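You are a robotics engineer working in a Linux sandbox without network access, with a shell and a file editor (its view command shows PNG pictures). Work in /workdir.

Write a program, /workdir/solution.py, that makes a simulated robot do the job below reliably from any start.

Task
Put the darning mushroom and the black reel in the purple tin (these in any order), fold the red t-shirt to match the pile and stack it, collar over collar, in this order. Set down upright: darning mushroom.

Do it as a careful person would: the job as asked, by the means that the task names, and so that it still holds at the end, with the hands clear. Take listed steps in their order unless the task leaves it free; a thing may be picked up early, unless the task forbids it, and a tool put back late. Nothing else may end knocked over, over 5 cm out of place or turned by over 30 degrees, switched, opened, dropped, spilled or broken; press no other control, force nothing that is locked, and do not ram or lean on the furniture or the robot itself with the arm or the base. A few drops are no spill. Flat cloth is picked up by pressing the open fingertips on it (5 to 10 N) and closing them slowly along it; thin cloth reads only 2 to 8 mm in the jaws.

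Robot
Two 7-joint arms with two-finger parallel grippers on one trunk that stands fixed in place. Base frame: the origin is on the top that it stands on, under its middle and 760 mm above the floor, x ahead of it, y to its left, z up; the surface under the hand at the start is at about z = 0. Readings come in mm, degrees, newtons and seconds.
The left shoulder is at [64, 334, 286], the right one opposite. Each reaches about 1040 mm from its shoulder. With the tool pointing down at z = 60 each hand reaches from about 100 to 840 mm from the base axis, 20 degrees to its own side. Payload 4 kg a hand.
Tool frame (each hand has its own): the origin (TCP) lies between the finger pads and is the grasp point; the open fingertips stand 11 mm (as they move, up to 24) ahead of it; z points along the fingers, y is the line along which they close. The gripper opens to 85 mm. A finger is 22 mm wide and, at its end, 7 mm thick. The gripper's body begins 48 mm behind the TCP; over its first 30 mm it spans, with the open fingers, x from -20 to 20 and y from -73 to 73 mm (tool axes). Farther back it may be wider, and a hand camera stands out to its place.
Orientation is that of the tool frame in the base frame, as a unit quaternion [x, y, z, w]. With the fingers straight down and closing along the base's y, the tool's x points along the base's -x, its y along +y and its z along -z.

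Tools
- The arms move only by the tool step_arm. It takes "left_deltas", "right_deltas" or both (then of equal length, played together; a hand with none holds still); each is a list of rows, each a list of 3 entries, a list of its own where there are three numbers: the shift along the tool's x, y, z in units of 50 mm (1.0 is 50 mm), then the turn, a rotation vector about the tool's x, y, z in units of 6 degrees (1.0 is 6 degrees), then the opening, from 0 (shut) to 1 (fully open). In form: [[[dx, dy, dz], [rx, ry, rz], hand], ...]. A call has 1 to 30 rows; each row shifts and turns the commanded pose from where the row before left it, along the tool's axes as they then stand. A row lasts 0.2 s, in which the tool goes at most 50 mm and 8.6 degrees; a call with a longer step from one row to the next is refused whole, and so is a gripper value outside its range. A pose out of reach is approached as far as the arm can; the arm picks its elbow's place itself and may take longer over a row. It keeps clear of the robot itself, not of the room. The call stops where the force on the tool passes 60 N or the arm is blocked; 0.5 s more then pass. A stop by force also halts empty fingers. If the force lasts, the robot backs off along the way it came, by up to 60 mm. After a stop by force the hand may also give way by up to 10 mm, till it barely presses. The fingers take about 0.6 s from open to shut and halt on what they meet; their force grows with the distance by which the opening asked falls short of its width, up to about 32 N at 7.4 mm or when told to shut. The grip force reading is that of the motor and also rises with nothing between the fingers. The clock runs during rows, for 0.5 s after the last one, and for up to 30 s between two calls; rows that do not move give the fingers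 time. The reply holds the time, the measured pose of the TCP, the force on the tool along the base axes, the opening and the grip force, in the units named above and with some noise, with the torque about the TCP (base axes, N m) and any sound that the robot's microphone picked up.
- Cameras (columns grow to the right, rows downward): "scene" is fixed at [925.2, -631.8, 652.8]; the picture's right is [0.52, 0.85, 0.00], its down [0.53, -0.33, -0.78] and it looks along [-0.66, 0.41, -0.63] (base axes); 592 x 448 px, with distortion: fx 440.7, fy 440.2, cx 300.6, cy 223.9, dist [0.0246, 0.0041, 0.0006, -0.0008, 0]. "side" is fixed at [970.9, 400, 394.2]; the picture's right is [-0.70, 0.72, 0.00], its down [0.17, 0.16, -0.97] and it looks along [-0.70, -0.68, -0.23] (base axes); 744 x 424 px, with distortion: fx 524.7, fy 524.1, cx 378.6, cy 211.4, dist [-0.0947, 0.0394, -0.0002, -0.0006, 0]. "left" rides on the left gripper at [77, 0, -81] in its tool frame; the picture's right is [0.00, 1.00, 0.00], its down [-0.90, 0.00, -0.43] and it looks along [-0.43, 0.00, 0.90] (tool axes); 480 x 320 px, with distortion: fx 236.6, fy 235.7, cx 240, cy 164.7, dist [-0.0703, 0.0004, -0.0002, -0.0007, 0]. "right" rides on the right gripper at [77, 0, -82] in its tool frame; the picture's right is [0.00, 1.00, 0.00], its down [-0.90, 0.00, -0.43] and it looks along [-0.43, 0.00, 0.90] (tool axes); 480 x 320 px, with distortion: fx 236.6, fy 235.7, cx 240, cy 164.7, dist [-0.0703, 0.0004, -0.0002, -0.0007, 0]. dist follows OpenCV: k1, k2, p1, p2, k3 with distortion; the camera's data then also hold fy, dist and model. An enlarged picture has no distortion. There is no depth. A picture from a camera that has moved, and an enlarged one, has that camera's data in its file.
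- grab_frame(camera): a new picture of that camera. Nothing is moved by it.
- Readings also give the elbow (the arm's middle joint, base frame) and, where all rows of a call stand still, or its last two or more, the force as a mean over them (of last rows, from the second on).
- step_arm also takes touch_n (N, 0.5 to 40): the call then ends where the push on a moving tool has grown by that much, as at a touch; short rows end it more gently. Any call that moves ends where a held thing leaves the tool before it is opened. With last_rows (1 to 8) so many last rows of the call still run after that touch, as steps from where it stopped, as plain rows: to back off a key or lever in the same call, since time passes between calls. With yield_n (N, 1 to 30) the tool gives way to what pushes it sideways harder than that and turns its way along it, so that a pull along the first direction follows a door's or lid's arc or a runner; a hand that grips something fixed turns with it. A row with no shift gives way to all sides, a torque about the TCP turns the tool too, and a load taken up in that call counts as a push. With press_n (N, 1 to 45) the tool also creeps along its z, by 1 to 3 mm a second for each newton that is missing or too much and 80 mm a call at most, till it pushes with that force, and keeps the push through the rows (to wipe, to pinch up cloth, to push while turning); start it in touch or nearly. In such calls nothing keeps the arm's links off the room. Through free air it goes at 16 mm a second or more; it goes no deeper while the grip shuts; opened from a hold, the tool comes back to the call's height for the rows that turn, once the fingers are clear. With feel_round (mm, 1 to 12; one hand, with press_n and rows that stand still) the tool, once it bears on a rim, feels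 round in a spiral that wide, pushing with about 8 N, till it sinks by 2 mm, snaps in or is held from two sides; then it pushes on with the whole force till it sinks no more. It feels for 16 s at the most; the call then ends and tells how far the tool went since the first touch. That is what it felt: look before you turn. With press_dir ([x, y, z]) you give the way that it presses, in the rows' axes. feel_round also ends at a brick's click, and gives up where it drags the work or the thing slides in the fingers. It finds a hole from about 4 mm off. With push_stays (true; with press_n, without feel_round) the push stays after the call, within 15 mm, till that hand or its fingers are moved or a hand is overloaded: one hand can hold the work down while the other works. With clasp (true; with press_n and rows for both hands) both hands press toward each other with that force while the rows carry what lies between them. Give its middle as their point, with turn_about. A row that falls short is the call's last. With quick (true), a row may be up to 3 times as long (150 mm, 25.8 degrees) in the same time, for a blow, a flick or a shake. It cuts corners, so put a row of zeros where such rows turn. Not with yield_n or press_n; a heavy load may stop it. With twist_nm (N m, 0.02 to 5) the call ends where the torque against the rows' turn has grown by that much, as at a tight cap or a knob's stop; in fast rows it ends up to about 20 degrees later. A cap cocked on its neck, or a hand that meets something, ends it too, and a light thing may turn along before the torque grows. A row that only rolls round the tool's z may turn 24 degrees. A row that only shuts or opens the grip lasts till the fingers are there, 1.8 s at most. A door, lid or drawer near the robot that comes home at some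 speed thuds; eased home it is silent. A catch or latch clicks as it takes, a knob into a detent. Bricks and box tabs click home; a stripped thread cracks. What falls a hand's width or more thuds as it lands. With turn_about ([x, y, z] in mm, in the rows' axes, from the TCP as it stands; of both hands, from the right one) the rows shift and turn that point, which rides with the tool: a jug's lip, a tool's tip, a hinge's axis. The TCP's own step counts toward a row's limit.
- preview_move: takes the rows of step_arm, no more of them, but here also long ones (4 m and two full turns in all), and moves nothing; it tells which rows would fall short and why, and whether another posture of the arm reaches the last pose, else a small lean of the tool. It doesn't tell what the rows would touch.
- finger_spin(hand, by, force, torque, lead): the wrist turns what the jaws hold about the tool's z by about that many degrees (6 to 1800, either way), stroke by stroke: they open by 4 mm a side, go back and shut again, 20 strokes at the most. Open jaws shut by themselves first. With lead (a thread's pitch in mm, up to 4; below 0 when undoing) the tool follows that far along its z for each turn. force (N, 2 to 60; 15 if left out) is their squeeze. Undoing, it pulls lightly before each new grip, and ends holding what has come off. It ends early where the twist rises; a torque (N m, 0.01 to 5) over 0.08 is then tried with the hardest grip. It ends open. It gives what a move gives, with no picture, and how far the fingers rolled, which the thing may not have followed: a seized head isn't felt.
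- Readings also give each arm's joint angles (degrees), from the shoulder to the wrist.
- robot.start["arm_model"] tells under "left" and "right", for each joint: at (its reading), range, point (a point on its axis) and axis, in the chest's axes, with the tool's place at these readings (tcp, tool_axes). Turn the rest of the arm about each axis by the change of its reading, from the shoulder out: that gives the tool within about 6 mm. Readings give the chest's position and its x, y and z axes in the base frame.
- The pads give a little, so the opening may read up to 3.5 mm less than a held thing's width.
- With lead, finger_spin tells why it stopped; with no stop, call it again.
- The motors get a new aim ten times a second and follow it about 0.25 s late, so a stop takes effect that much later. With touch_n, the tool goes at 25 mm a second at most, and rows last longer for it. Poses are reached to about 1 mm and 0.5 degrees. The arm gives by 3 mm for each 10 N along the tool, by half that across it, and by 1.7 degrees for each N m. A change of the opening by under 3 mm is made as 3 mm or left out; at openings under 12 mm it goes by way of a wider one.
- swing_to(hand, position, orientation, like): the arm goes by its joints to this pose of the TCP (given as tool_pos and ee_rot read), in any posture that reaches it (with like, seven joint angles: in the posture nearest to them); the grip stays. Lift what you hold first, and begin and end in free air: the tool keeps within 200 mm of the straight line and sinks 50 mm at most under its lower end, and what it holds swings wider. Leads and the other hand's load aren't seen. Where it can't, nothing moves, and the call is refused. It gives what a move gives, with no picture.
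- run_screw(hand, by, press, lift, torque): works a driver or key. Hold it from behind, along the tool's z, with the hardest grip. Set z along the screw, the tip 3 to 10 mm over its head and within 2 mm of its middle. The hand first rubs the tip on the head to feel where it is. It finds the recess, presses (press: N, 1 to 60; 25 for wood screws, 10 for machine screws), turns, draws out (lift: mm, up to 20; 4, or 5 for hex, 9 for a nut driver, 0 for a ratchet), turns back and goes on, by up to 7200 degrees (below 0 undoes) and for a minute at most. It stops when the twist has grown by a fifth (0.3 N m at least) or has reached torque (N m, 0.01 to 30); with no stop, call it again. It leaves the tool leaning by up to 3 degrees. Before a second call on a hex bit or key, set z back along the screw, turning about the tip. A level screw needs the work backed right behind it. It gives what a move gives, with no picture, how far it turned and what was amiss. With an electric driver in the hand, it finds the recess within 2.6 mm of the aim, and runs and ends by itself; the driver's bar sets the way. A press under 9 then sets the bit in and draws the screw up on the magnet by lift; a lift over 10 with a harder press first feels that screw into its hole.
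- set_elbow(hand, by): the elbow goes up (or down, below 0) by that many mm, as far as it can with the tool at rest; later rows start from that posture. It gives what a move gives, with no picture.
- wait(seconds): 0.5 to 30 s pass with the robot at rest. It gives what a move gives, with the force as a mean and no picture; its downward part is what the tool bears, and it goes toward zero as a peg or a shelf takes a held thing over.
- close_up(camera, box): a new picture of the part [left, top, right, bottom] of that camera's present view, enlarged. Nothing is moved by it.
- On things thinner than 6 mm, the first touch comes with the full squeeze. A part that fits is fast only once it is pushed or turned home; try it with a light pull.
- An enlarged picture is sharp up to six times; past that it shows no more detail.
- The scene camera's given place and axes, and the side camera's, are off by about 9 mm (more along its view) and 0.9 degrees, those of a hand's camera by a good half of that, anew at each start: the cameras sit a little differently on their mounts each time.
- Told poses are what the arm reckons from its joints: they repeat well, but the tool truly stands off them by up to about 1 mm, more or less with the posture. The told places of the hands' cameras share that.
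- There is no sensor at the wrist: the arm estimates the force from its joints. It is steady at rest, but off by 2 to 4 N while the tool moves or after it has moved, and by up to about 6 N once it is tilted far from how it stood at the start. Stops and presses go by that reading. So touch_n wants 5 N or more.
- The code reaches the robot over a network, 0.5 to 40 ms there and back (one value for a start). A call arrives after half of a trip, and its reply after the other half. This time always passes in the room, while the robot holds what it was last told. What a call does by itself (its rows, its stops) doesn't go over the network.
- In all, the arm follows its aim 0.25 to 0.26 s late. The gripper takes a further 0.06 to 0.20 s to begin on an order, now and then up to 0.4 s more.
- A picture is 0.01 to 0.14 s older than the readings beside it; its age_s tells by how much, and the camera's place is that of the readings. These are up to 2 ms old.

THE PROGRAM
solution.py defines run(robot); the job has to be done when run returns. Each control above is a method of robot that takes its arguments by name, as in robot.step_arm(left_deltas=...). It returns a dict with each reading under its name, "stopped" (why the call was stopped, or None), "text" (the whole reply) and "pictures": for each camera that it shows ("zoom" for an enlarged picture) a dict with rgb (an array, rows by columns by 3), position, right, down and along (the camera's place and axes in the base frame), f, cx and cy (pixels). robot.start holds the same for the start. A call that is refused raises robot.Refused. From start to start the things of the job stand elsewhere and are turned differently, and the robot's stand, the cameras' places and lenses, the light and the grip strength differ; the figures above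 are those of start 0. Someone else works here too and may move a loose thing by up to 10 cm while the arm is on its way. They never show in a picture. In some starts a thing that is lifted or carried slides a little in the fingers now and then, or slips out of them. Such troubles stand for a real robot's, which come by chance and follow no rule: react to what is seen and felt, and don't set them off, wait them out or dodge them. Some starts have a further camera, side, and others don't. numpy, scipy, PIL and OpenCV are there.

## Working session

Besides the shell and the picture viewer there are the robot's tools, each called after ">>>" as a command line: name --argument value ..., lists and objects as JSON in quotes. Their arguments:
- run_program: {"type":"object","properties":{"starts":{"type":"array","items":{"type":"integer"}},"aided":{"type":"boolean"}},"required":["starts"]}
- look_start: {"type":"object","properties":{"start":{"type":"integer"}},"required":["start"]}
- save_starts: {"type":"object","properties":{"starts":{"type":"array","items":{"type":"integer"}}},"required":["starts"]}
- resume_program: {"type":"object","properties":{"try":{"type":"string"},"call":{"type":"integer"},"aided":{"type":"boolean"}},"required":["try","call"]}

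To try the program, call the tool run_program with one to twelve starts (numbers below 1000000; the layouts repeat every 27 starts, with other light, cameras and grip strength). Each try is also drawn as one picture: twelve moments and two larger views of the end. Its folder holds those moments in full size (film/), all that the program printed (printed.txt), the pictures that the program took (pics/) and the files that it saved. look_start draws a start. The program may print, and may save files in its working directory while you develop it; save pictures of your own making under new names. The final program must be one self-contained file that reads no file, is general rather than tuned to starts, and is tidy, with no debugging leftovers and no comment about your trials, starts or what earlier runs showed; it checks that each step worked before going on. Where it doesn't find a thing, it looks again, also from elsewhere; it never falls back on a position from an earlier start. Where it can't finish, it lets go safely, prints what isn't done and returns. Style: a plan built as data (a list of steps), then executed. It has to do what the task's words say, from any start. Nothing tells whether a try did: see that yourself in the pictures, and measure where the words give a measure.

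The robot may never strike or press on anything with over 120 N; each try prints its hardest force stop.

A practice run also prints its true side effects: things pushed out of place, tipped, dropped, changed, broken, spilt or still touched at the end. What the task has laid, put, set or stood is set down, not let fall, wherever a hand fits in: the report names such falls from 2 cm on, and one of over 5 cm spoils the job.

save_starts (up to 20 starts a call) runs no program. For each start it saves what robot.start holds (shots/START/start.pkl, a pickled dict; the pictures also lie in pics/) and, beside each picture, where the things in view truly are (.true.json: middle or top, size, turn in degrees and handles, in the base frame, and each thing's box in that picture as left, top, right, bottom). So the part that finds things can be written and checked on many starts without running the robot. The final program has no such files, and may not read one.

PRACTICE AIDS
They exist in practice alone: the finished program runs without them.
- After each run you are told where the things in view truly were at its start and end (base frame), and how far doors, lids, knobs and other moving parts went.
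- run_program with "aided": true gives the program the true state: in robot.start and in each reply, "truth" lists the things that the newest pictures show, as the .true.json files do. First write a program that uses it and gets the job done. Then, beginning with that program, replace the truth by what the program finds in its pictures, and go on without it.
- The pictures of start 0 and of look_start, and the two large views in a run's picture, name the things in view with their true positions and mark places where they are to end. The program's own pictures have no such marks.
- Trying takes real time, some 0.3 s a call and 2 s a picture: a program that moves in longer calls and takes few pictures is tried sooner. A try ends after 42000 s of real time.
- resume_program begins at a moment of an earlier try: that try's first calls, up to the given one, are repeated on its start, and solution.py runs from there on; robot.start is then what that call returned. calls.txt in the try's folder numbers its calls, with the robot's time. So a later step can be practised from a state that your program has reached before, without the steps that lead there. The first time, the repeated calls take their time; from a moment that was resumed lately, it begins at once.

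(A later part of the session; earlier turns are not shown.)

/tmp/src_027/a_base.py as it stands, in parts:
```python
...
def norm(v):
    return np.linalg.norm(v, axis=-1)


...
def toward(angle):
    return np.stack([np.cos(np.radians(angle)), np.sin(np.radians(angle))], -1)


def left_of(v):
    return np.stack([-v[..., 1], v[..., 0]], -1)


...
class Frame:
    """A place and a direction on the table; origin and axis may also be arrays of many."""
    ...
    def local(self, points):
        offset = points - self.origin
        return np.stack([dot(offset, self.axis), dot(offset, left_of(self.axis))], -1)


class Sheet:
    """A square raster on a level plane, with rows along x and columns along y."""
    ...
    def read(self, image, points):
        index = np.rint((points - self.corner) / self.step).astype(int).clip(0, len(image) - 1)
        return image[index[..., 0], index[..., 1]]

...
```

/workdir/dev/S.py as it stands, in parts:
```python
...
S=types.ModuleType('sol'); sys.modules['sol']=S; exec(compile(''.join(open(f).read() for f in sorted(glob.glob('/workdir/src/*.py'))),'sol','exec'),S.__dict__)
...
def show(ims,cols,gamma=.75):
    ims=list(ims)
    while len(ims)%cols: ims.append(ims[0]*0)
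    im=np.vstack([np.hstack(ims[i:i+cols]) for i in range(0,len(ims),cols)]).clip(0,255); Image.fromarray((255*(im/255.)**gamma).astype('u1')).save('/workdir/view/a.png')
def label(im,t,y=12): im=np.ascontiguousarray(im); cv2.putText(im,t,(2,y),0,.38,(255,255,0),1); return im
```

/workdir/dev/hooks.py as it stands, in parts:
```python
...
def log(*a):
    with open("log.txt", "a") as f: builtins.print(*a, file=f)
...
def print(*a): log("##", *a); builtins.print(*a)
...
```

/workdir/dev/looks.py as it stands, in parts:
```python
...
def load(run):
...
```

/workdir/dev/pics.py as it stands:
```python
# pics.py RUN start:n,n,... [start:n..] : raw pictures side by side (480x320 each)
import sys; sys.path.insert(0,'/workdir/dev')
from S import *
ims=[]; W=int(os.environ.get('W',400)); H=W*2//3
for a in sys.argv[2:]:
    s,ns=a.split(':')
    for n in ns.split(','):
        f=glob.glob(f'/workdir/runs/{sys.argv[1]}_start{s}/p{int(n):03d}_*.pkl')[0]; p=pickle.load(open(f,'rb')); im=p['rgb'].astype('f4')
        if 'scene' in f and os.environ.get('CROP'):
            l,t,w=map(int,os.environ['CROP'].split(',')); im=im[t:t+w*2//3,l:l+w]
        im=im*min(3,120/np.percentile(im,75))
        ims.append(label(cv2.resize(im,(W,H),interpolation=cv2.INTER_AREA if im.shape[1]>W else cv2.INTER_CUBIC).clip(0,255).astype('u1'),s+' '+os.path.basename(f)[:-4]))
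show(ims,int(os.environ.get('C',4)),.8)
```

```bash
cd /workdir; cat dev/relays.py | head -50; for s in 1085 1095 1096 1088; do echo == $s; grep -E '^(DESK|PLACER|LIE \(|VERDICT|CHOSE cost|NECK.*face -?1|STEP)' runs/027_start$s/log.txt | sed 's/cpu.*//; s/'"'"'//g' | cut -c1-150 | awk '/^STEP/{exit} {print}'; done
```

```text
# relays.py RUNS(,) span(,) [from] : before/after of two-handed lays, the after picture turned so that the held line is on top
import sys,re; sys.path.insert(0,'/workdir/dev')
from S import *
from looks import truth
def parse(run):
    R=[]
    for r in sorted(glob.glob(f'/workdir/runs/{run}_start*'),key=lambda r:int(r.split('start')[1])):
        look=None; cur=None; kind=None
        for l in open(r+'/log.txt'):
            if l.startswith('LOOK'):
                f=r+'/'+l.split()[1]
                if cur and 'end' in cur: cur['after']=f; R.append(cur)
                cur=None; look=f; kind=None
            elif l.startswith('TRY'): kind=l.split()[1]
            elif l.startswith('CHOSE None'): kind=None
            elif l.startswith('CHOSE cost') and 'left' in l and 'right' in l and 'span 0' not in l:
                m=re.findall(r'(left|right) (\[.*?\]) in (-?\d+) -> (\[.*?\])',l)
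                cur=dict(run=run,start=int(r.split('start')[1]),before=look,kind=kind,cost=float(l.split()[2]),span=int(l.split()[4]),spots=[eval(x[1]) for x in m],inw=[int(x[2]) for x in m],land=[eval(x[3]) for x in m],stroke=int(l.split('stroke')[1].split()[0]),corr=[],carry=[],pinchF={})
            elif cur and l.startswith('CORR'): cur['corr'].append(eval(l.split('pkl')[1]))
            elif cur and l.startswith('STRETCH'): cur['got']=int(l.split()[-1])
            elif cur and l.startswith('  . '):
                P={h:(np.array(p.split(),float),np.array(F.split(),float),float(g)) for h,p,F,g in re.findall(r'([lr]) \[([-\d ]+)\] F\[([-\d ]+)\] g([\d.]+)',l)}
                if l.startswith('  . pinch'): cur.setdefault('pinch',{}).update(P)
                if l.startswith('  . stretch'): cur['str']=P
                if l.startswith('  . carry') and len(P)==2 and 'str' in cur: cur['end']=P; cur['carry'].append(P)
    return R
def top(f,origin,axis,px,size=(-90,530,310)):
    v=view(f); u=np.linspace(size[0],size[1],px); w=np.linspace(-size[2],size[2],px)
    pts=origin+u[:,None,None]*axis+w[None,:,None]*S.left_of(axis)
    pix=v.project(np.dstack([pts,np.full(pts.shape[:2],5.)])).astype('f4')
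    im=cv2.remap(v.rgb,pix,None,cv2.INTER_LINEAR); red=S.is_red(im)
    im=np.ascontiguousarray((im*(125/max(np.median(im[red][:,0]) if red.any() else 100,30))).clip(0,255).astype('u1'))
    P=lambda p:tuple(np.rint([((np.asarray(p)[:2]-origin)@S.left_of(axis)+size[2])/(2*size[2])*px,((np.asarray(p)[:2]-origin)@axis-size[0])/(size[1]-size[0])*px]).astype(int).tolist())
    T=truth(v)
    if T is not None:
        for p,col in zip(T,[(0,255,0),(0,160,0),(0,255,255),(60,120,255),(255,255,255)]): cv2.circle(im,P(p),2,col,-1)
    return im,P,T
if __name__=='__main__':
    R=[r for run in sys.argv[1].split(',') for r in parse(run)]
    from collections import Counter; print(Counter((r['kind'],r['span']) for r in R))
    R=[r for r in R if str(r['span']) in sys.argv[2].split(',')]; a=int(sys.argv[3]) if len(sys.argv)>3 else 0; px=int(os.environ.get('PX',190)); ims=[]
    print(len(R))
    for i,r in list(enumerate(R))[a:a+int(os.environ.get('N',24))]:
        sp=np.array(r['spots'],float); ax=S.left_of(S.unit(sp[1]-sp[0])); 
        T=truth(view(r['before']))
        if T is not None and (T[:,:2].mean(0)-sp.mean(0))@ax<0: ax=-ax
        im,P,_=top(r['before'],sp.mean(0),ax,px)
        for h in 'lr': cv2.drawMarker(im,P(r['pinch'][h][0]),(255,255,0),0,6)
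        ax2=-S.toward(r['stroke']); ims.append(label(im,f"{i} {r['run'][1:]}/{r['start']} g{r['pinch']['l'][2]},{r['pinch']['r'][2]} t{S.wrap(S.heading(ax2)-S.heading(ax)):.0f}",10))
        e=np.array([r['end'][h][0][:2] for h in 'lr']); im,P,T=top(r['after'],e.mean(0),ax2,px)
== 1085
DESK [409, 279] 1 [224, 187] true [404.0, 280.0, 40.0] 91.0 places 987
PLACER 
CHOSE cost 5.5 span 0 right [383, -217] in 85 -> [274, -566, 12] stroke -90 
LIE (5, [416, -543], 122, 8.5, [(hem, 1), (cuff, -1)])
NECK p031_face_zright.pkl 0.075 true face 1
CHOSE cost 0.7 span 470 left [398, -123] in -105 -> [500, 77, 10] right [283, -566] in 104 -> [500, -393, 10] stroke 0 
LIE (4, [593, -13], -141, 2.2, [(hem, -1), (cuff, 1), (cuff, -1)])
NECK p045_face_zleft.pkl 0.031 true face 1
CHOSE cost 10.3 span 339 left [202, -49] in -40 -> [79, -83, 15] right [489, 63] in -148 -> [249, -377, 16] stroke -150 
LIE (0, [372, -359], 104, 2.0, [(hem, 1), (hem, -1), (cuff, 1), (cuff, -1)])
NECK p059_face_zleft.pkl 0.116 true face -1
CHOSE cost 11.4 span 292 left [463, -284] in 69 -> [141, 82, 13] right [245, -370] in 76 -> [90, -206, 16] stroke 170 
LIE (8, [77, -56], 0, 3.6, [(hem, 1), (hem, -1), (cuff, -1)])
NECK p070_face_zright.pkl 0.022 true face 1
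CHOSE cost 18.2 span 339 left [385, -268] in 157 -> [79, -83, 22] right [94, -164] in 90 -> [249, -377, 17] stroke -150 
LIE (0, [354, -354], 112, 5.9, [(hem, 1), (cuff, 1), (cuff, -1)])
NECK p084_face_zleft.pkl 0.123 true face -1
CHOSE cost 32.5 span 339 left [56, -102] in 40 -> [79, -83, 17] right [229, -372] in 82 -> [249, -377, 14] stroke -150 
LIE (0, [379, -356], 110, 2.7, [(hem, 1), (hem, -1), (cuff, 1), (cuff, -1)])
NECK p096_face_zright.pkl 0.08 true face -1
CHOSE cost 12.0 span 292 left [493, -259] in 75 -> [141, 82, 13] right [249, -368] in 75 -> [90, -206, 16] stroke 170 
LIE (0, [85, -48], -14, 1.9, [(hem, 1), (hem, -1), (cuff, 1)])
NECK p107_face_zright.pkl 0.023 true face 1
VERDICT False doubts 1 rough 1.00 (mean 2.0 p96 9 ridges 0.19) side 1.8 end 15.2 least 8.8
CHOSE cost 13.6 span 292 left [151, 69] in -14 -> [190, 99, 12] right [83, -180] in -49 -> [90, -175, 18] stroke 160 
LIE (0, [128, -15], -22, 4.1, [(hem, 1), (hem, -1), (cuff, 1)])
NECK p121_face_zleft.pkl 0.017 true face 1
VERDICT False doubts 2 rough 2.09 (mean 4.2 p96 13 ridges 0.37) side 1.1 end 13.0 least 8.8
CHOSE cost 15.3 span 339 left [519, 16] in -136 -> [201, 109, 15] right [196, 78] in -147 -> [31, -185, 17] stroke 150 
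LIE (0, [98, -296], 48, 1.1, [(hem, 1), (hem, -1), (cuff, 1), (cuff, -1)])
NECK p135_face_zleft.pkl 0.019 true face 1
VERDICT True doubts 2 rough 1.01 (mean 1.1 p96 7 ridges 0.24) side 0.8 end 17.7 least 8.8
== 1095
DESK [415, 18] 45 [224, 186] true [411.0, 23.0, 40.0] 134.0 places 1028
PLACER 
CHOSE cost 5.1 span 0 right [577, -329] in -13 -> [586, -69, 11] stroke 70 
CHOSE cost 4.0 span 470 left [581, -79] in -137 -> [737, -173, 17] right [374, -424] in 17 -> [818, -636, 15] stroke 10 
LIE (4, [879, -251], -130, 9.0, [(hem, -1), (cuff, 1)])
NECK p040_face_zright.pkl -0.0 true face 1
CHOSE cost 4.0 span 470 left [760, -178] in -103 -> [697, -112, 17] right [561, -542] in 37 -> [858, -554, 15] stroke 20 
LIE (1, [490, -415], 19, 0.8, [(hem, 1), (hem, -1), (cuff, 1), (cuff, -1)])
CHOSE cost 5.6 span 292 left [488, -274] in 19 -> [324, -365, 12] right [579, -532] in 19 -> [511, -589, 11] stroke -140 
LIE (0, [402, -499], 40, 0.7, [(hem, 1), (hem, -1), (cuff, 1)])
NECK p064_face_zright.pkl 0.103 true face -1
CHOSE cost 25.7 span 292 left [337, -369] in 5 -> [324, -389, 13] right [516, -586] in 40 -> [511, -613, 13] stroke -140 
LIE (0, [401, -517], 40, 0.5, [(hem, 1), (hem, -1)])
NECK p078_face_zright.pkl 0.114 true face -1
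CHOSE cost 29.4 span 292 left [339, -390] in 40 -> [324, -389, 14] right [510, -606] in 5 -> [511, -613, 11] stroke -140 
LIE (0, [402, -524], 40, 1.9, [(hem, 1), (hem, -1), (cuff, -1)])
NECK p092_face_zleft.pkl 0.117 true face -1
CHOSE cost 8.3 span 470 left [749, -292] in -149 -> [697, -112, 14] right [505, -620] in 77 -> [858, -554, 21] stroke 20 
LIE (9, [735, -553], 104, 3.2, [(hem, 1), (hem, -1), (cuff, 1)])
NECK p103_face_zright.pkl 0.102 true face -1
CHOSE cost 15.5 span 339 left [457, -271] in 48 -> [336, -464, 19] right [609, -544] in 14 -> [596, -682, 16] stroke -130 
LIE (3, [705, -623], 127, 1.0, [(hem, 1), (hem, -1), (cuff, 1), (cuff, -1)])
CHOSE cost 20.3 span 460 left [679, -227] in -126 -> [318, -349, 15] right [330, -468] in -21 -> [614, -701, 12] stroke -140 
LIE (2, [712, -279], -137, 1.2, [(hem, 1), (hem, -1), (cuff, 1), (cuff, -1)])
CHOSE cost 5.6 span 292 left [600, -201] in -172 -> [324, -365, 14] right [781, -403] in -137 -> [511, -589, 12] stroke -140 
LIE (0, [397, -482], 34, 1.9, [(hem, 1), (hem, -1), (cuff, 1), (cuff, -1)])
NECK p137_face_zright.pkl 0.025 true face 1
VERDICT False doubts 1 rough 1.51 (mean 2.0 p96 12 ridges 0.36) side 0.1 end 5.2 least 5.6
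CHOSE cost 13.4 span 460 left [560, -121] in -45 -> [361, -425, 17] right [764, -455] in 121 -> [714, -721, 15] stroke -130 
LIE (1, [734, -359], -132, 1.8, [(hem, 1), (hem, -1), (cuff, 1), (cuff, -1)])
CHOSE cost 6.6 span 292 left [582, -320] in -132 -> [324, -365, 15] right [807, -480] in -132 -> [511, -589, 11] stroke -140 
LIE (0, [376, -491], 45, 1.3, [(hem, 1), (hem, -1), (cuff, 1), (cuff, -1)])
NECK p164_face_zright.pkl 0.021 true face 1
VERDICT False doubts 2 rough 1.31 (mean 1.4 p96 7 ridges 0.32) side 3.9 end 7.9 least 5.6
CHOSE cost 29.4 span 292 left [325, -349] in 10 -> [324, -389, 13] right [504, -564] in 45 -> [511, -613, 13] stroke -140 
LIE (0, [389, -531], 47, 0.8, [(hem, 1), (hem, -1), (cuff, -1)])
NECK p178_face_zright.pkl 0.018 true face 1
VERDICT True doubts 2 rough 0.94 (mean 0.8 p96 7 ridges 0.23) side 0.7 end 9.6 least 5.6
== 1096
DESK [405, 285] 2 [221, 184] true [404.0, 280.0, 40.0] 91.0 places 847
PLACER 
CHOSE cost 5.5 span 0 right [362, -215] in 151 -> [235, -642, 10] stroke -100 
CHOSE cost 3.3 span 470 left [372, -273] in -110 -> [127, 69, 15] right [224, -649] in 33 -> [209, -394, 15] stroke -170 
LIE (3, [493, -89], -167, 2.9, [(hem, 1), (hem, -1), (cuff, 1), (cuff, -1)])
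CHOSE cost 14.7 span 292 left [419, 25] in -167 -> [504, 52, 10] right [481, -224] in -167 -> [216, 103, 13] stroke 80 
LIE (0, [365, 102], -101, 0.2, [(hem, 1), (hem, -1), (cuff, 1), (cuff, -1)])
NECK p056_face_zright.pkl 0.117 true face -1
CHOSE cost 9.5 span 292 left [225, 89] in -136 -> [94, -97, 15] right [494, 41] in -101 -> [194, -372, 19] stroke -160 
LIE (0, [109, -251], 20, 1.7, [(hem, 1), (hem, -1), (cuff, -1)])
NECK p067_face_zleft.pkl 0.021 true face 1
VERDICT False doubts 1 rough 1.14 (mean 1.8 p96 15 ridges 0.04) side 3.4 end 10.5 least 9.0
CHOSE cost 17.2 span 339 left [504, -314] in 161 -> [83, -88, 18] right [179, -368] in 110 -> [253, -381, 15] stroke -150 
LIE (0, [383, -333], 117, 0.5, [(hem, 1), (hem, -1), (cuff, 1), (cuff, -1)])
NECK p079_face_zleft.pkl 0.117 true face -1
CHOSE cost 6.9 span 292 left [489, -236] in 152 -> [94, -97, 18] right [245, -366] in 117 -> [194, -372, 19] stroke -160 
LIE (0, [94, -252], 26, 0.7, [(hem, 1), (hem, -1), (cuff, 1), (cuff, -1)])
NECK p091_face_zleft.pkl 0.018 true face 1
VERDICT True doubts 1 rough 0.48 (mean 0.8 p96 6 ridges 0.09) side 4.6 end 11.1 least 9.0
== 1088
DESK [448, -2] 45 [226, 188] true [443.0, -7.0, 40.0] 134.0 places 1209
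PLACER 
CHOSE cost 5.1 span 0 right [598, -318] in 18 -> [665, -136, 10] stroke 60 
CHOSE cost 7.6 span 470 left [670, -143] in -64 -> [705, -107, 19] right [419, -466] in 27 -> [865, -549, 16] stroke 20 
LIE (2, [516, -419], 15, 2.9, [(hem, 1), (hem, -1), (cuff, -1)])
CHOSE cost 5.0 span 292 left [529, -289] in 15 -> [355, -384, 14] right [594, -532] in 15 -> [543, -608, 10] stroke -140 
LIE (0, [424, -518], 40, 0.8, [(hem, 1), (hem, -1), (cuff, 1)])
NECK p053_face_zleft.pkl 0.027 true face 1
VERDICT False doubts 1 rough 1.51 (mean 0.9 p96 5 ridges 0.36) side 0.1 end 7.1 least 5.9
CHOSE cost 18.4 span 292 left [367, -394] in 40 -> [331, -408, 16] right [536, -596] in 40 -> [519, -632, 15] stroke -140 
LIE (0, [392, -524], 37, 0.6, [(hem, 1), (hem, -1), (cuff, 1), (cuff, -1)])
NECK p067_face_zright.pkl 0.021 true face 1
VERDICT False doubts 2 rough 1.13 (mean 0.6 p96 4 ridges 0.27) side 0.1 end 8.0 least 5.9
CHOSE cost 19.8 span 339 left [527, -188] in -95 -> [700, -102, 18] right [336, -397] in -53 -> [918, -362, 22] stroke 40 
LIE (0, [854, -440], 143, 1.8, [(hem, 1), (hem, -1), (cuff, 1), (cuff, -1)])
NECK p081_face_zright.pkl 0.11 true face -1
CHOSE cost 6.8 span 460 left [698, -105] in -133 -> [769, -173, 20] right [467, -417] in 41 -> [849, -626, 16] stroke 10 
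LIE (1, [522, -413], 5, 2.0, [(hem, 1), (hem, -1), (cuff, -1)])
CHOSE cost 5.8 span 292 left [571, -263] in 5 -> [355, -384, 15] right [569, -537] in 5 -> [543, -608, 10] stroke -140 
LIE (0, [416, -508], 40, 0.3, [(hem, 1), (hem, -1), (cuff, 1), (cuff, -1)])
NECK p106_face_zleft.pkl 0.022 true face 1
VERDICT True doubts 2 rough 0.83 (mean 0.3 p96 3 ridges 0.20) side 0.1 end 5.6 least 5.9
```

```bash
cd /workdir; cat > /tmp/t3.py <<'E'
import sys,re,glob,pickle; sys.path.insert(0,'/workdir/dev')
from S import *
for r in sorted(glob.glob('runs/027_start*')):
    last={}
    for f in sorted(glob.glob(r+'/p*.pkl')):
        p=pickle.load(open(f,'rb'))
        for t in p.get('truth') or []:
            if 'centre' in t and 'red t-shirt'!=t['name']:
                c=np.array(t['centre'])
                if t['name'] in last and np.linalg.norm(c-last[t['name']][0])>4 and t['name'] not in('darning mushroom','black reel'):
                    print(r[-4:],t['name'],last[t['name']][1],os.path.basename(f)[:-4],last[t['name']][0],c,t.get('size'))
                    last[t['name']]=c,os.path.basename(f)[:4]
                else: last[t['name']]=(last.get(t['name'],(c,))[0],os.path.basename(f)[:4])
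    if r.endswith(('1080','1082')): print({k:v[0].astype(int).tolist() for k,v in last.items()})
E
python3 /tmp/t3.py
cat > /tmp/t4.py <<'E'
import sys,re,glob,pickle; sys.path.insert(0,'/workdir/dev')
from S import *
ims=[]
for s in (1080,1092,1082,1091):
    r=f'runs/027_start{s}'; N=pickle.load(open(r+'/desk.note','rb')); sh=S.Sheet(N['corner']+800,800,4.); pile=S.Frame(*N['pile'])
    X,Y=np.meshgrid(np.arange(-300,700,2.),np.arange(-800,600,2.),indexing='ij'); pts=pile.origin+(X-404)[...,None]*pile.axis+(Y-280)[...,None]*S.left_of(pile.axis)
    c=sh.read(N['clear'].astype('f4'),pts); im=np.dstack([(c>0)*120+(c>24)*60]*3).astype('u1'); P=lambda p:tuple(int(v) for v in (((pile.local(np.array(p[:2],float))+[404,280]-[-300,-800])/2)[::-1]))
    for l in open(r+'/log.txt'):
        if l.startswith('CHOSE cost'):
            m=re.findall(r'(left|right) (\[.*?\]) in (-?\d+) -> (\[.*?\])',l); span=int(l.split()[4]); ax=-S.toward(int(l.split('stroke')[1].split()[0]))
            if span:
                d={292:440+175,460:340+175,339:400+175,470:330+75,290:430+75}.get(span,500); a,b=[np.array(eval(x[3])[:2]) for x in m]
                cv2.line(im,P(a),P(b),(0,255,0),1); cv2.line(im,P(a+d*ax),P(b+d*ax),(255,0,0),1)
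    ims.append(label(im,str(s)))
show(ims,2,1)
E
python3 /tmp/t4.py
```

```text
1080 crumpled tissue p050 p083_letgo_scene [ 320. -629.    8.] [ 487. -521.    6.] None
1080 crumpled tissue p096 p097_letgo_scene [ 487. -521.    6.] [ 644. -429.    6.] None
1080 crumpled tissue p106 p107_pinch_left [ 644. -429.    6.] [ 647. -426.    6.] None
1080 crumpled tissue p108 p109_letgo_scene [ 647. -426.    6.] [ 735. -378.    6.] None
1080 crumpled tissue p120 p121_pinch_left [ 735. -378.    6.] [ 738. -375.    6.] None
1080 crumpled tissue p122 p123_letgo_scene [ 738. -375.    6.] [ 794. -345.    6.] None
1080 crumpled tissue p136 p137_letgo_scene [ 794. -345.    6.] [ 835. -326.    5.] None
1080 crumpled tissue p139 p140_letgo_left [ 835. -326.    5.] [ 834. -321.    5.] None
1080 door key p049 p147_pinch_left [ 491. -755.    7.] [ 496. -758.    7.] None
1080 crumpled tissue p150 p151_letgo_scene [ 834. -321.    5.] [ 802. -282.    6.] None
1080 crumpled tissue p160 p168_pinch_right [ 802. -282.    6.] [ 868. -264.    6.] None
1080 crumpled tissue p188 p197_pinch_left [ 868. -264.    6.] [ 837. -271.    6.] None
1080 crumpled tissue p198 p199_pinch_left [ 837. -271.    6.] [ 842. -268.    6.] None
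{'darning mushroom': [199, -119, 41], 'black reel': [221, -47, 29], 'bottle cap': [351, -717, 185], 'folded yellow t-shirt': [441, -11, 40], 'folded teal t-shirt': [436, -5, 19], 'white pile board': [438, -7, 5], 'water bottle': [351, -717, 94], 'purple tin': [311, -191, 27], 'crumpled tissue': [842, -268, 6], 'small work board': [272, -152, 5], 'thread spool': [56, -201, 12], 'wrist strap': [67, 109, 2], 'charging cable plug': [19, 87, 3], 'power bank': [-54, 109, 12], 'charging cable': [-123, 31, 14], 'tub lid': [339, -834, 115], 'butterfly ornament': [111, -741, 295], 'black lead': [301, -948, 229], 'bead loop': [456, -751, 5], 'door key': [496, -758, 7], 'blue door tag': [511, -753, 4], 'plastic tub': [339, -834, 58], 'bunch of keys': [479, -786, 4], 'wooden tray': [619, -477, -337], 'black door tag': [505, -784, 2], 'key fob': [456, -822, 7], 'blue shorts': [1041, -573, 31], 'remote plus key': [417, -918, 17], 'cellar key': [506, -761, 1], 'tissue pack': [210, -715, 26], 'aerial cable end': [-10, -599, 363]}
1082 folded yellow t-shirt p169 p170_letgo_scene [405. 260.  40.] [409. 257.  40.] [189.0, 229.0, 21.0]
{'darning mushroom': [157, 375, 41], 'black reel': [223, 410, 29], 'folded yellow t-shirt': [409, 257, 40], 'folded teal t-shirt': [406, 269, 19], 'white pile board': [406, 265, 5], 'purple tin': [185, 245, 27], 'wrist strap': [224, 630, 2], 'small work board': [185, 300, 5], 'charging cable plug': [175, 648, 3], 'power bank': [139, 715, 12], 'thread spool': [-3, 418, 12], 'charging cable': [35, 709, 14], 'insulated flask': [-128, 703, 61], 'crumpled tissue': [-118, -71, 8], 'bottle cap': [-159, -155, 185], 'water bottle': [-159, -155, 94], 'tub lid': [-250, -230, 115], 'butterfly ornament': [-345, -3, 295], 'door key': [-87, -281, 7], 'bead loop': [-108, -254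, 5], 'blue door tag': [-71, -294, 4], 'blue shorts': [431, -541, 31], 'black door tag': [-97, -311, 2], 'bunch of keys': [-117, -294, 4], 'tissue pack': [-258, -54, 26], 'plastic tub': [-250, -230, 58], 'remote plus key': [-254, -344, 17], 'remote minus key': [-254, -363, 17], 'cellar key': [-80, -296, 1], 'key fob': [-159, -304, 7]}
1084 folded yellow t-shirt p069 p070_pinch_right [424.  10.  40.] [420.  16.  40.] [189.0, 229.0, 21.0]
1092 crumpled tissue p053 p076_letgo_scene [ 320. -629.    8.] [ 493. -602.    7.] None
1092 crumpled tissue p086 p087_pinch_left [ 493. -602.    7.] [ 496. -604.    5.] None
1092 crumpled tissue p088 p089_letgo_scene [ 496. -604.    5.] [ 569. -577.    5.] None
1092 crumpled tissue p127 p128_letgo_scene [ 569. -577.    5.] [ 567. -561.    7.] None
1092 crumpled tissue p133 p134_pinch_right [ 567. -561.    7.] [ 566. -565.    6.] None
1092 crumpled tissue p136 p137_letgo_right [ 566. -565.    6.] [ 567. -571.    6.] None
1092 crumpled tissue p144 p145_carry_left [ 567. -571.    6.] [ 581. -566.    6.] None
1092 crumpled tissue p146 p147_letgo_scene [ 581. -566.    6.] [ 580. -570.    6.] None
1092 crumpled tissue p157 p158_letgo_scene [ 580. -570.    6.] [ 577. -634.    6.] None
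1092 crumpled tissue p165 p166_letgo_scene [ 577. -634.    6.] [ 564. -669.    4.] None
1092 crumpled tissue p168 p169_letgo_left [ 564. -669.    4.] [ 570. -674.    4.] None
1092 crumpled tissue p196 p197_letgo_scene [ 570. -674.    4.] [ 561. -677.    5.] None
1092 crumpled tissue p199 p200_letgo_left [ 561. -677.    5.] [ 544. -687.    4.] None
1092 crumpled tissue p205 p206_pinch_left [ 544. -687.    4.] [ 563. -662.    3.] None
1092 crumpled tissue p207 p208_letgo_scene [ 563. -662.    3.] [ 801. -572.   18.] None
1092 crumpled tissue p210 p211_letgo_left [ 801. -572.   18.] [ 810. -578.    4.] None
```

View /workdir/view/a.png

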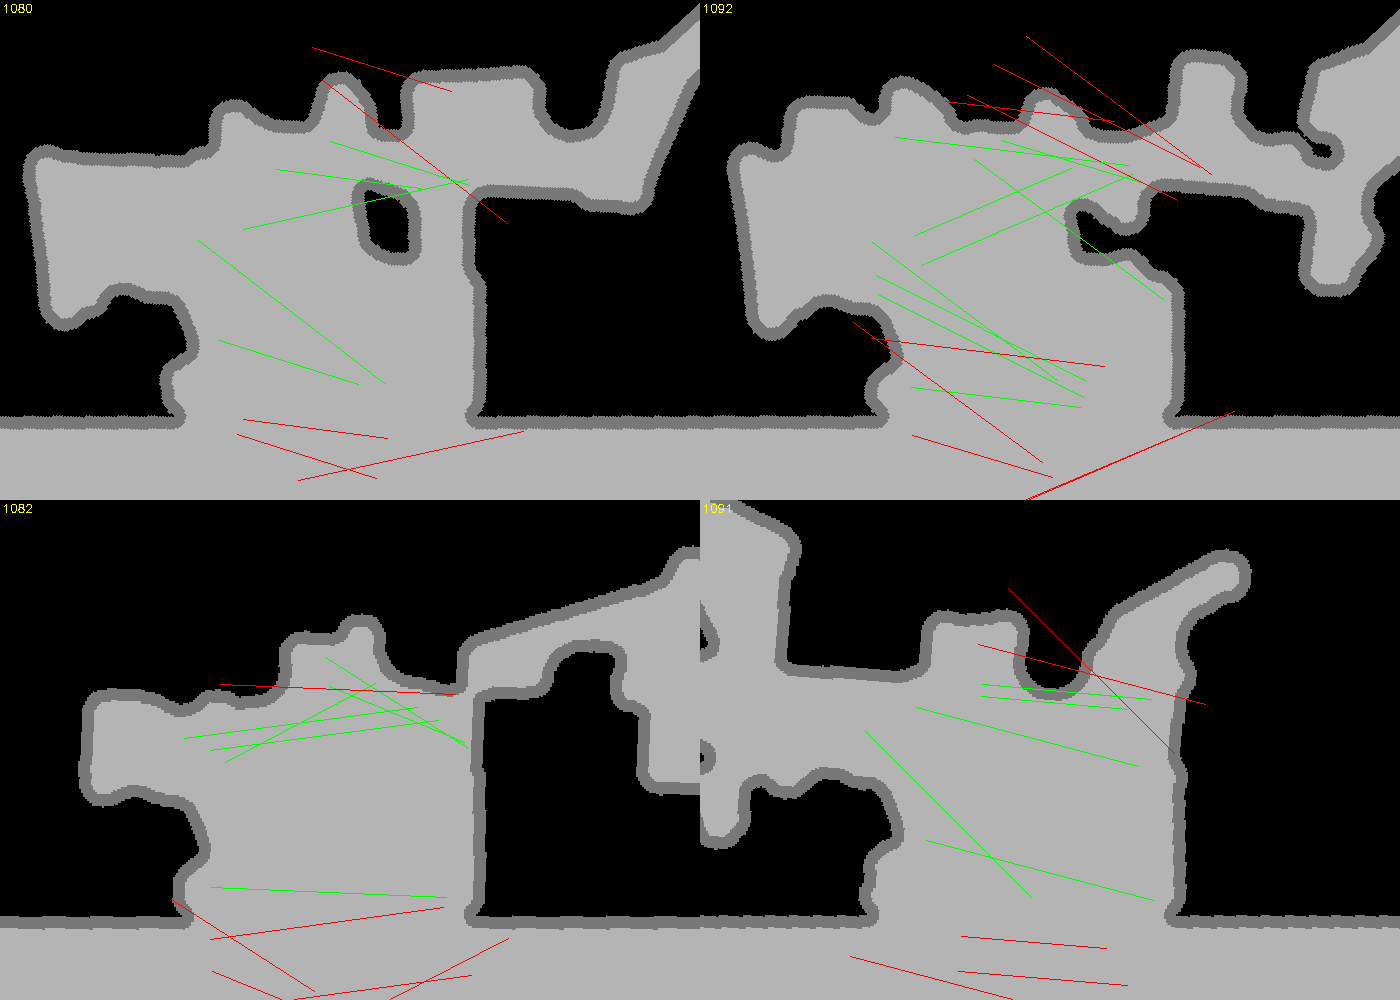

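```bash
cd /workdir; for s in 1080 1092 1083 1088; do ls runs/027_start$s | grep -E 'desk|pile' | grep pkl | tr '\n' ' '; echo; done; cat src/c_sight.py
```

```text
p017_desk_scene.pkl p018_desk_scene.pkl p019_pile_left.pkl p020_pile_zleft.pkl p021_desk_right.pkl p022_desk_right.pkl 
p017_desk_scene.pkl p018_desk_scene.pkl p019_pile_left.pkl p020_pile_zleft.pkl p021_desk_right.pkl p022_desk_right.pkl 
p017_desk_scene.pkl p018_desk_scene.pkl p019_pile_left.pkl p020_pile_zleft.pkl p021_desk_right.pkl p022_desk_right.pkl p214_pile_left.pkl p215_pile_zleft.pkl 
p017_desk_scene.pkl p018_desk_scene.pkl p019_pile_left.pkl p020_pile_zleft.pkl p021_desk_right.pkl p022_desk_right.pkl 
# ---------------------------------------------------------------- sight

class View:
    """A picture with its camera; `hidden` marks the pixels that the robot itself covers."""

    def __init__(self, picture, gains=1.0):
        self.rgb = (picture["rgb"] * gains).astype(np.float32)
        self.position = np.array(picture["position"], float)
        self.axes = np.array([picture[name] for name in ("right", "down", "along")], float)
        self.focal = np.array([picture["f"], picture.get("fy", picture["f"])], float)
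        self.centre = np.array([picture["cx"], picture["cy"]], float)
        self.lens = np.array(picture.get("dist") if picture.get("dist") is not None else np.zeros(5), float)
        self.hidden = np.zeros(self.rgb.shape[:2], np.uint8)

    def project(self, points):
        """Pixels of points, far outside the picture for those that the lens does not see."""
        local = (points - self.position) @ self.axes.T
        depth = np.maximum(local[..., 2], 1.0)
        x, y = local[..., 0] / depth, local[..., 1] / depth
        square = np.minimum(x * x + y * y, 2.5)
        k1, k2, p1, p2, k3 = self.lens
        scale = 1 + square * (k1 + square * (k2 + square * k3))
        bent = np.stack([x * scale + 2 * p1 * x * y + p2 * (square + 2 * x * x),
                         y * scale + p1 * (square + 2 * y * y) + 2 * p2 * x * y], -1)
        return (bent * self.focal + self.centre).clip(-4000, 4000)

    def hide_balls(self, balls, radii):
        height, width = self.hidden.shape
        pixels = np.stack(np.meshgrid(np.arange(1.5, width, 4), np.arange(1.5, height, 4)), -1)
        matrix = np.array([[self.focal[0], 0, self.centre[0]], [0, self.focal[1], self.centre[1]], [0, 0, 1]])
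        flat = cv2.undistortPoints(pixels.reshape(-1, 1, 2), matrix, self.lens)[:, 0]
        offsets = balls - self.position
        along = (unit(np.c_[flat, np.ones(len(flat))] @ self.axes) @ offsets.T).clip(0)
        covered = (dot(offsets, offsets) - along ** 2 < radii ** 2).any(1).reshape(pixels.shape[:2])
        self.hidden |= cv2.resize(covered.astype(np.uint8), (width, height), interpolation=cv2.INTER_NEAREST)

    def hide_fingers(self, pose):
        half, tip = pose[GAP] / 2, finger_length(pose[GAP])
        for side in (1, -1):
            corners = np.array([(x * width, side * y, z) for x in (1, -1) for width, y, z in (
                (14, half - 3, tip + 4), (14, half + 12, tip + 4), (15, half - 3, tip - 42),
                (17, half + 24, tip - 36), (22, 0, -52), (22, 76, -45), (22, 76, -75), (22, 0, -75))])
            pixels = self.project(tcp_of(pose) + corners @ axes_of(pose).T)
            cv2.fillConvexPoly(self.hidden, cv2.convexHull(pixels.astype(np.int32)), 1)

    def from_above(self, sheet, z):
        """The picture laid on the level z, and where that level is in sight."""
        pixels = self.project(np.dstack([sheet.points, np.full(sheet.points.shape[:2], z)])).astype(np.float32)
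        seen = cv2.remap(1 - self.hidden, pixels, None, cv2.INTER_NEAREST, borderValue=0) > 0
        return cv2.remap(self.rgb, pixels, None, cv2.INTER_LINEAR, borderMode=cv2.BORDER_REPLICATE), seen


def tints(rgb):
    """Log ratios red to green and green to blue, and the brightness."""
    smooth = cv2.GaussianBlur(rgb.astype(np.float32), (0, 0), 0.8) + 3
    log = np.log(smooth)
    return log[..., 0] - log[..., 1], log[..., 1] - log[..., 2], smooth.max(-1)


def between(value, low, high):
    return (value > low) & (value < high)


def white_gains(rgb):
    """Gains for red, green and blue that make the greyish parts of a picture grey."""
    warm, yellow, bright = tints(rgb)
    greyish = between(warm, -0.16, 0.2) & between(yellow, -0.16, 0.24) & (bright > 45)
    return np.exp([-np.median(warm[greyish]), 0, np.median(yellow[greyish])]) if greyish.any() else 1.0


def is_red(rgb):
    warm, yellow, bright = tints(rgb)
    return (warm > 0.48) & between(yellow, -0.2, 0.46) & (bright > 24)


def is_purple(rgb):
    warm, yellow, _ = tints(rgb)
    return (warm > 0.15) & (yellow < -0.45)


def is_yellow(rgb):
    warm, yellow, bright = tints(rgb)
    return between(warm, -0.02, 0.25) & between(yellow, 0.5, 1.15) & (bright > 0.55 * np.median(bright))


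def is_pale_wood(rgb):
    warm, yellow, bright = tints(rgb)
    return between(warm, 0.12, 0.42) & between(yellow, 0.1, 0.46) & (bright > 25)


def table_tops(rgb):
    """Masks of the two kinds of table top: brown wood and plain grey."""
    warm, yellow, bright = tints(rgb)
    wood = between(warm, 0.26, 0.8) & (yellow > 0.62)
    return wood, between(warm, -0.1, 0.22) & between(yellow, -0.12, 0.36) & (bright > 0.45 * np.median(bright))


def largest(mask):
    labels, count = ndimage.label(mask)
    return labels == 1 + np.bincount(labels.ravel())[1:].argmax() if count else mask


def disc(radius):
    return cv2.getStructuringElement(cv2.MORPH_ELLIPSE, (2 * int(radius) + 1,) * 2)


def opened(mask, radius):
    return cv2.morphologyEx(mask.astype(np.uint8), cv2.MORPH_OPEN, disc(radius)) > 0


def closed(mask, radius):
    return cv2.morphologyEx(mask.astype(np.uint8), cv2.MORPH_CLOSE, disc(radius)) > 0


def silhouette(views, sheet, z, colour):
    """The largest shape of that colour on the level z; each view fills in what those before it do not see."""
    mask = np.zeros(sheet.points.shape[:2], bool)
    known = mask.copy()
    for view in views:
        rgb, seen = view.from_above(sheet, z)
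        mask |= colour(rgb) & seen & ~known
        known |= seen
    return ndimage.binary_fill_holes(largest(opened(mask, 1))), known


def rectangle(sheet, mask):
    """The frame of the smallest rectangle round a mask, with its axis along the longer side, and its size."""
    centre, size, angle = cv2.minAreaRect(sheet.points[mask].astype(np.float32))
    return Frame(np.array(centre), toward(angle + 90 * (size[1] > size[0]))), np.array([max(size), min(size)])


def convex_hull(points):
    return cv2.convexHull(points.astype(np.float32))[:, 0]


def corners_of(frame, length, width):
    return np.array([frame.at(u * length / 2, v * width / 2) for u, v in ((1, 1), (-1, 1), (-1, -1), (1, -1))])


def camera_offset(views, gaps, pose):
    """How far a hand's camera sits from its told place, in tool axes, by two views of the fingers at these gaps."""
    probes = np.array([
        (11, side * (gap / 2 + across), finger_length(gap) - back, inside)
        for gap in gaps for side in (1, -1) for inside in (1, -1) for place in (1, 2.5, 4, 5.5)
        for depth in (0.6, 1.7, 3.2) for across, back in ((place, inside * depth), (7 - inside * depth, place))])
    change = np.log(views[0].rgb + 12) - np.log(views[1].rgb + 12)
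    change = cv2.GaussianBlur(change - np.median(change[:150], (0, 1)), (0, 0), 0.6)
    fingers, axes = cv2.GaussianBlur((norm(change) / 0.42).clip(0, 1), (0, 0), 0.7), axes_of(pose)

    def misfit(offset):
        pixels = views[0].project(tcp_of(pose) + (probes[:, :3] - offset[..., None, :]) @ axes.T)
        return -ndimage.map_coordinates(fingers, np.moveaxis(pixels[..., ::-1], -1, 0), order=1) @ probes[:, 3]

    offsets = np.array(list(itertools.product(np.arange(-22.5, 23, 1.5), repeat=3)))
    guess = offsets[np.concatenate([misfit(part) for part in np.array_split(offsets, 31)]).argmin()]
    fit = optimize.minimize(misfit, guess, method="Nelder-Mead",
                            options={"initial_simplex": guess + np.r_[np.zeros((1, 3)), np.eye(3)], "xatol": 0.05})
    return fit.x if -fit.fun > 0.1 * len(probes) else np.zeros(3)


class Eyes:
    """Takes pictures, and brings a hand's camera to where it sees well."""

    def __init__(self, robot, arms):
        self.robot, self.arms, self.planner = robot, arms, arms.planner
        self.fixed = [camera for camera in robot.start["pictures"] if camera not in HANDS]
        self.gains = {camera: white_gains(picture["rgb"]) for camera, picture in robot.start["pictures"].items()}
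        self.offsets, self.mounts = {hand: np.zeros(3) for hand in HANDS}, {}

    def calibrate(self):
        """Finds where each hand's camera sits by watching its own fingers close."""
        views, gaps = [], []
        for gap in (OPEN, 40):
            self.arms.shift(HANDS, gap=gap, rows=2)
            self.arms.shift(HANDS, gap=gap)
            views.append({hand: self.view(hand) for hand in HANDS})
            gaps.append({hand: self.arms.gap(hand) for hand in HANDS})
        for hand in HANDS:
            view, pose = views[1][hand], self.arms.now(hand)
            offset = camera_offset([both[hand] for both in views], [both[hand] for both in gaps], pose)
            self.offsets[hand] += offset
            self.mounts[hand] = (view.position - pose[:3]) @ axes_of(pose) + offset, view.axes @ axes_of(pose)

    def view(self, camera):
        return self.prepared(camera, self.robot.grab_frame(camera=camera)["pictures"][camera])

    def close_up(self, camera, view, points):
        """An enlarged picture of the part of a view that holds these points."""
        pixels, size = view.project(points), np.array(view.rgb.shape[1::-1])
        half = np.clip((np.ptp(pixels, axis=0) / size).max(), 1 / 6, 0.98) * size / 2
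        middle = np.clip((pixels.min(0) + pixels.max(0)) / 2, half, size - half)
        box = [int(value) for value in np.r_[middle - half, middle + half]]
        return self.prepared(camera, self.robot.close_up(camera=camera, box=box)["pictures"]["zoom"])

    def prepared(self, camera, picture):
        view = View(picture, self.gains[camera])
        if camera in HANDS:
            view.position += axes_of(self.arms.now(camera)) @ self.offsets[camera]
        for hand in HANDS:
            pose, first = self.arms.now(hand), len(HAND_BALLS) * (hand == camera)
            view.hide_balls(self.planner.balls(hand, pose)[first:], RADII[first:])
            if hand == camera:
                view.hide_fingers(moved(pose, gap=self.arms.gap(hand)))
        return view

    def vantages(self, hand, points, heights):
        """For each yaw, the cost and the pose that sees these points best."""
        (mount, lens), centre, now = self.mounts[hand], points.mean(0), self.arms.pose[hand]
        rays = np.array([np.r_[radius * toward(angle), -height] for height in heights
                         for radius in (0, 60, 130, 210, 300) for angle in np.arange(0, 360, 30 if radius else 360)])
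        leans = unit(rays[:, :2]) * np.degrees(np.arctan2(norm(rays[:, :2]), -rays[:, 2]))[:, None]
        for yaw in self.planner.bearing(hand, centre) + np.arange(-105, 106, 15):
            tilts = leans + 13 * toward(yaw)
            axes = tool_axes(yaw, tilts)
            aim = Aim(centre - rays - axes @ mount, yaw, max(now[GAP], 40), tilts, tilts)
            local = (points - centre + rays[:, None]) @ axes @ lens.T
            column, row = local[..., 0] / local[..., 2], local[..., 1] / local[..., 2]
            unseen = (np.abs(column) - 0.9).clip(0) + (-row - 0.62).clip(0) + (row - 0.14).clip(0)
            balls, cost = self.planner.options(hand, aim)
            cost += over(200 - norm(balls[..., :2] - self.planner.shoulder[other_hand(hand)][:2]).min(1), 50)
            cost = (cost + 80 * unseen.mean(1) + (norm(leans) / 22) ** 2
                    - rays[:, 2] / 150 + norm(aim.point - now[:3]) / 900 + abs(yaw - now[YAW]) / 200)
            yield cost.min(), hand, aim.pose(cost.argmin())

    def overlook(self, points, heights):
        """Moves the better hand over these points; gives the hand and its view."""
        _, hand, pose = min((option for hand in HANDS for option in self.vantages(hand, points, heights)),
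                            key=lambda option: option[0])
        camera = pose[:3] + axes_of(pose) @ self.mounts[hand][0]
        sight = np.concatenate([points + share * (camera - points) for share in np.arange(0.2, 1, 0.1)])
        with suppress(Shortfall):
            self.arms.travel({hand: pose}, sight=sight)
        return hand, self.view(hand)

    def search(self, colour, z, area):
        """The rough place of a coloured thing of about that area, from where the cameras are or from elsewhere."""
        sheet = Sheet((400, 0), 700, 5.0)
        places = itertools.product((350, 620), (0, -330, 330))
        for view in itertools.chain(map(self.view, self.fixed[:1] + list(HANDS)), (
                self.overlook(at_level(ring(np.array(place), 200), 0), (560,))[1] for place in places)):
            mask = silhouette([view], sheet, z, colour)[0]
            if sheet.area(mask) > 0.35 * area:
                return sheet.points[mask].mean(0)
        raise Trouble("a thing of the job is nowhere to be seen")

    def inspect(self, colour, z, area, expected, heights=(360, 440, 520, 600)):
        """The whole shape of a coloured thing from above: the hand that saw it, its view, the raster and the mask."""
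        for attempt in range(4):
            centre = (expected.min(0) + expected.max(0)) / 2
            hand, view = self.overlook(at_level(expected + (30 + 15 * attempt) * unit(expected - centre), z), heights)
            sheet = Sheet(centre, 440, 2.0)
            mask, known = silhouette([view], sheet, z, colour)
            if sheet.area(mask) < 0.3 * area:
                expected = ring(self.search(colour, z, area), 150)
            elif attempt == 3 or known[ndimage.binary_dilation(mask, iterations=4)].all():
                return hand, view, sheet, mask
            else:
                outline = sheet.outline(mask)
                expected = outline[::len(outline) // 14]
        raise Trouble("a thing of the job is nowhere to be seen")


def at_level(points, z):
    return np.c_[points, np.full(len(points), z)]


def ring(centre, radius, count=10):
    return centre + radius * toward(np.arange(count) * 360 / count)
```

```bash
cd /workdir; W=480 C=3 python3 dev/pics.py 027 1080:19,21,22 1092:19,21,22 1083:19,21,22
```

```text
(no output)
```

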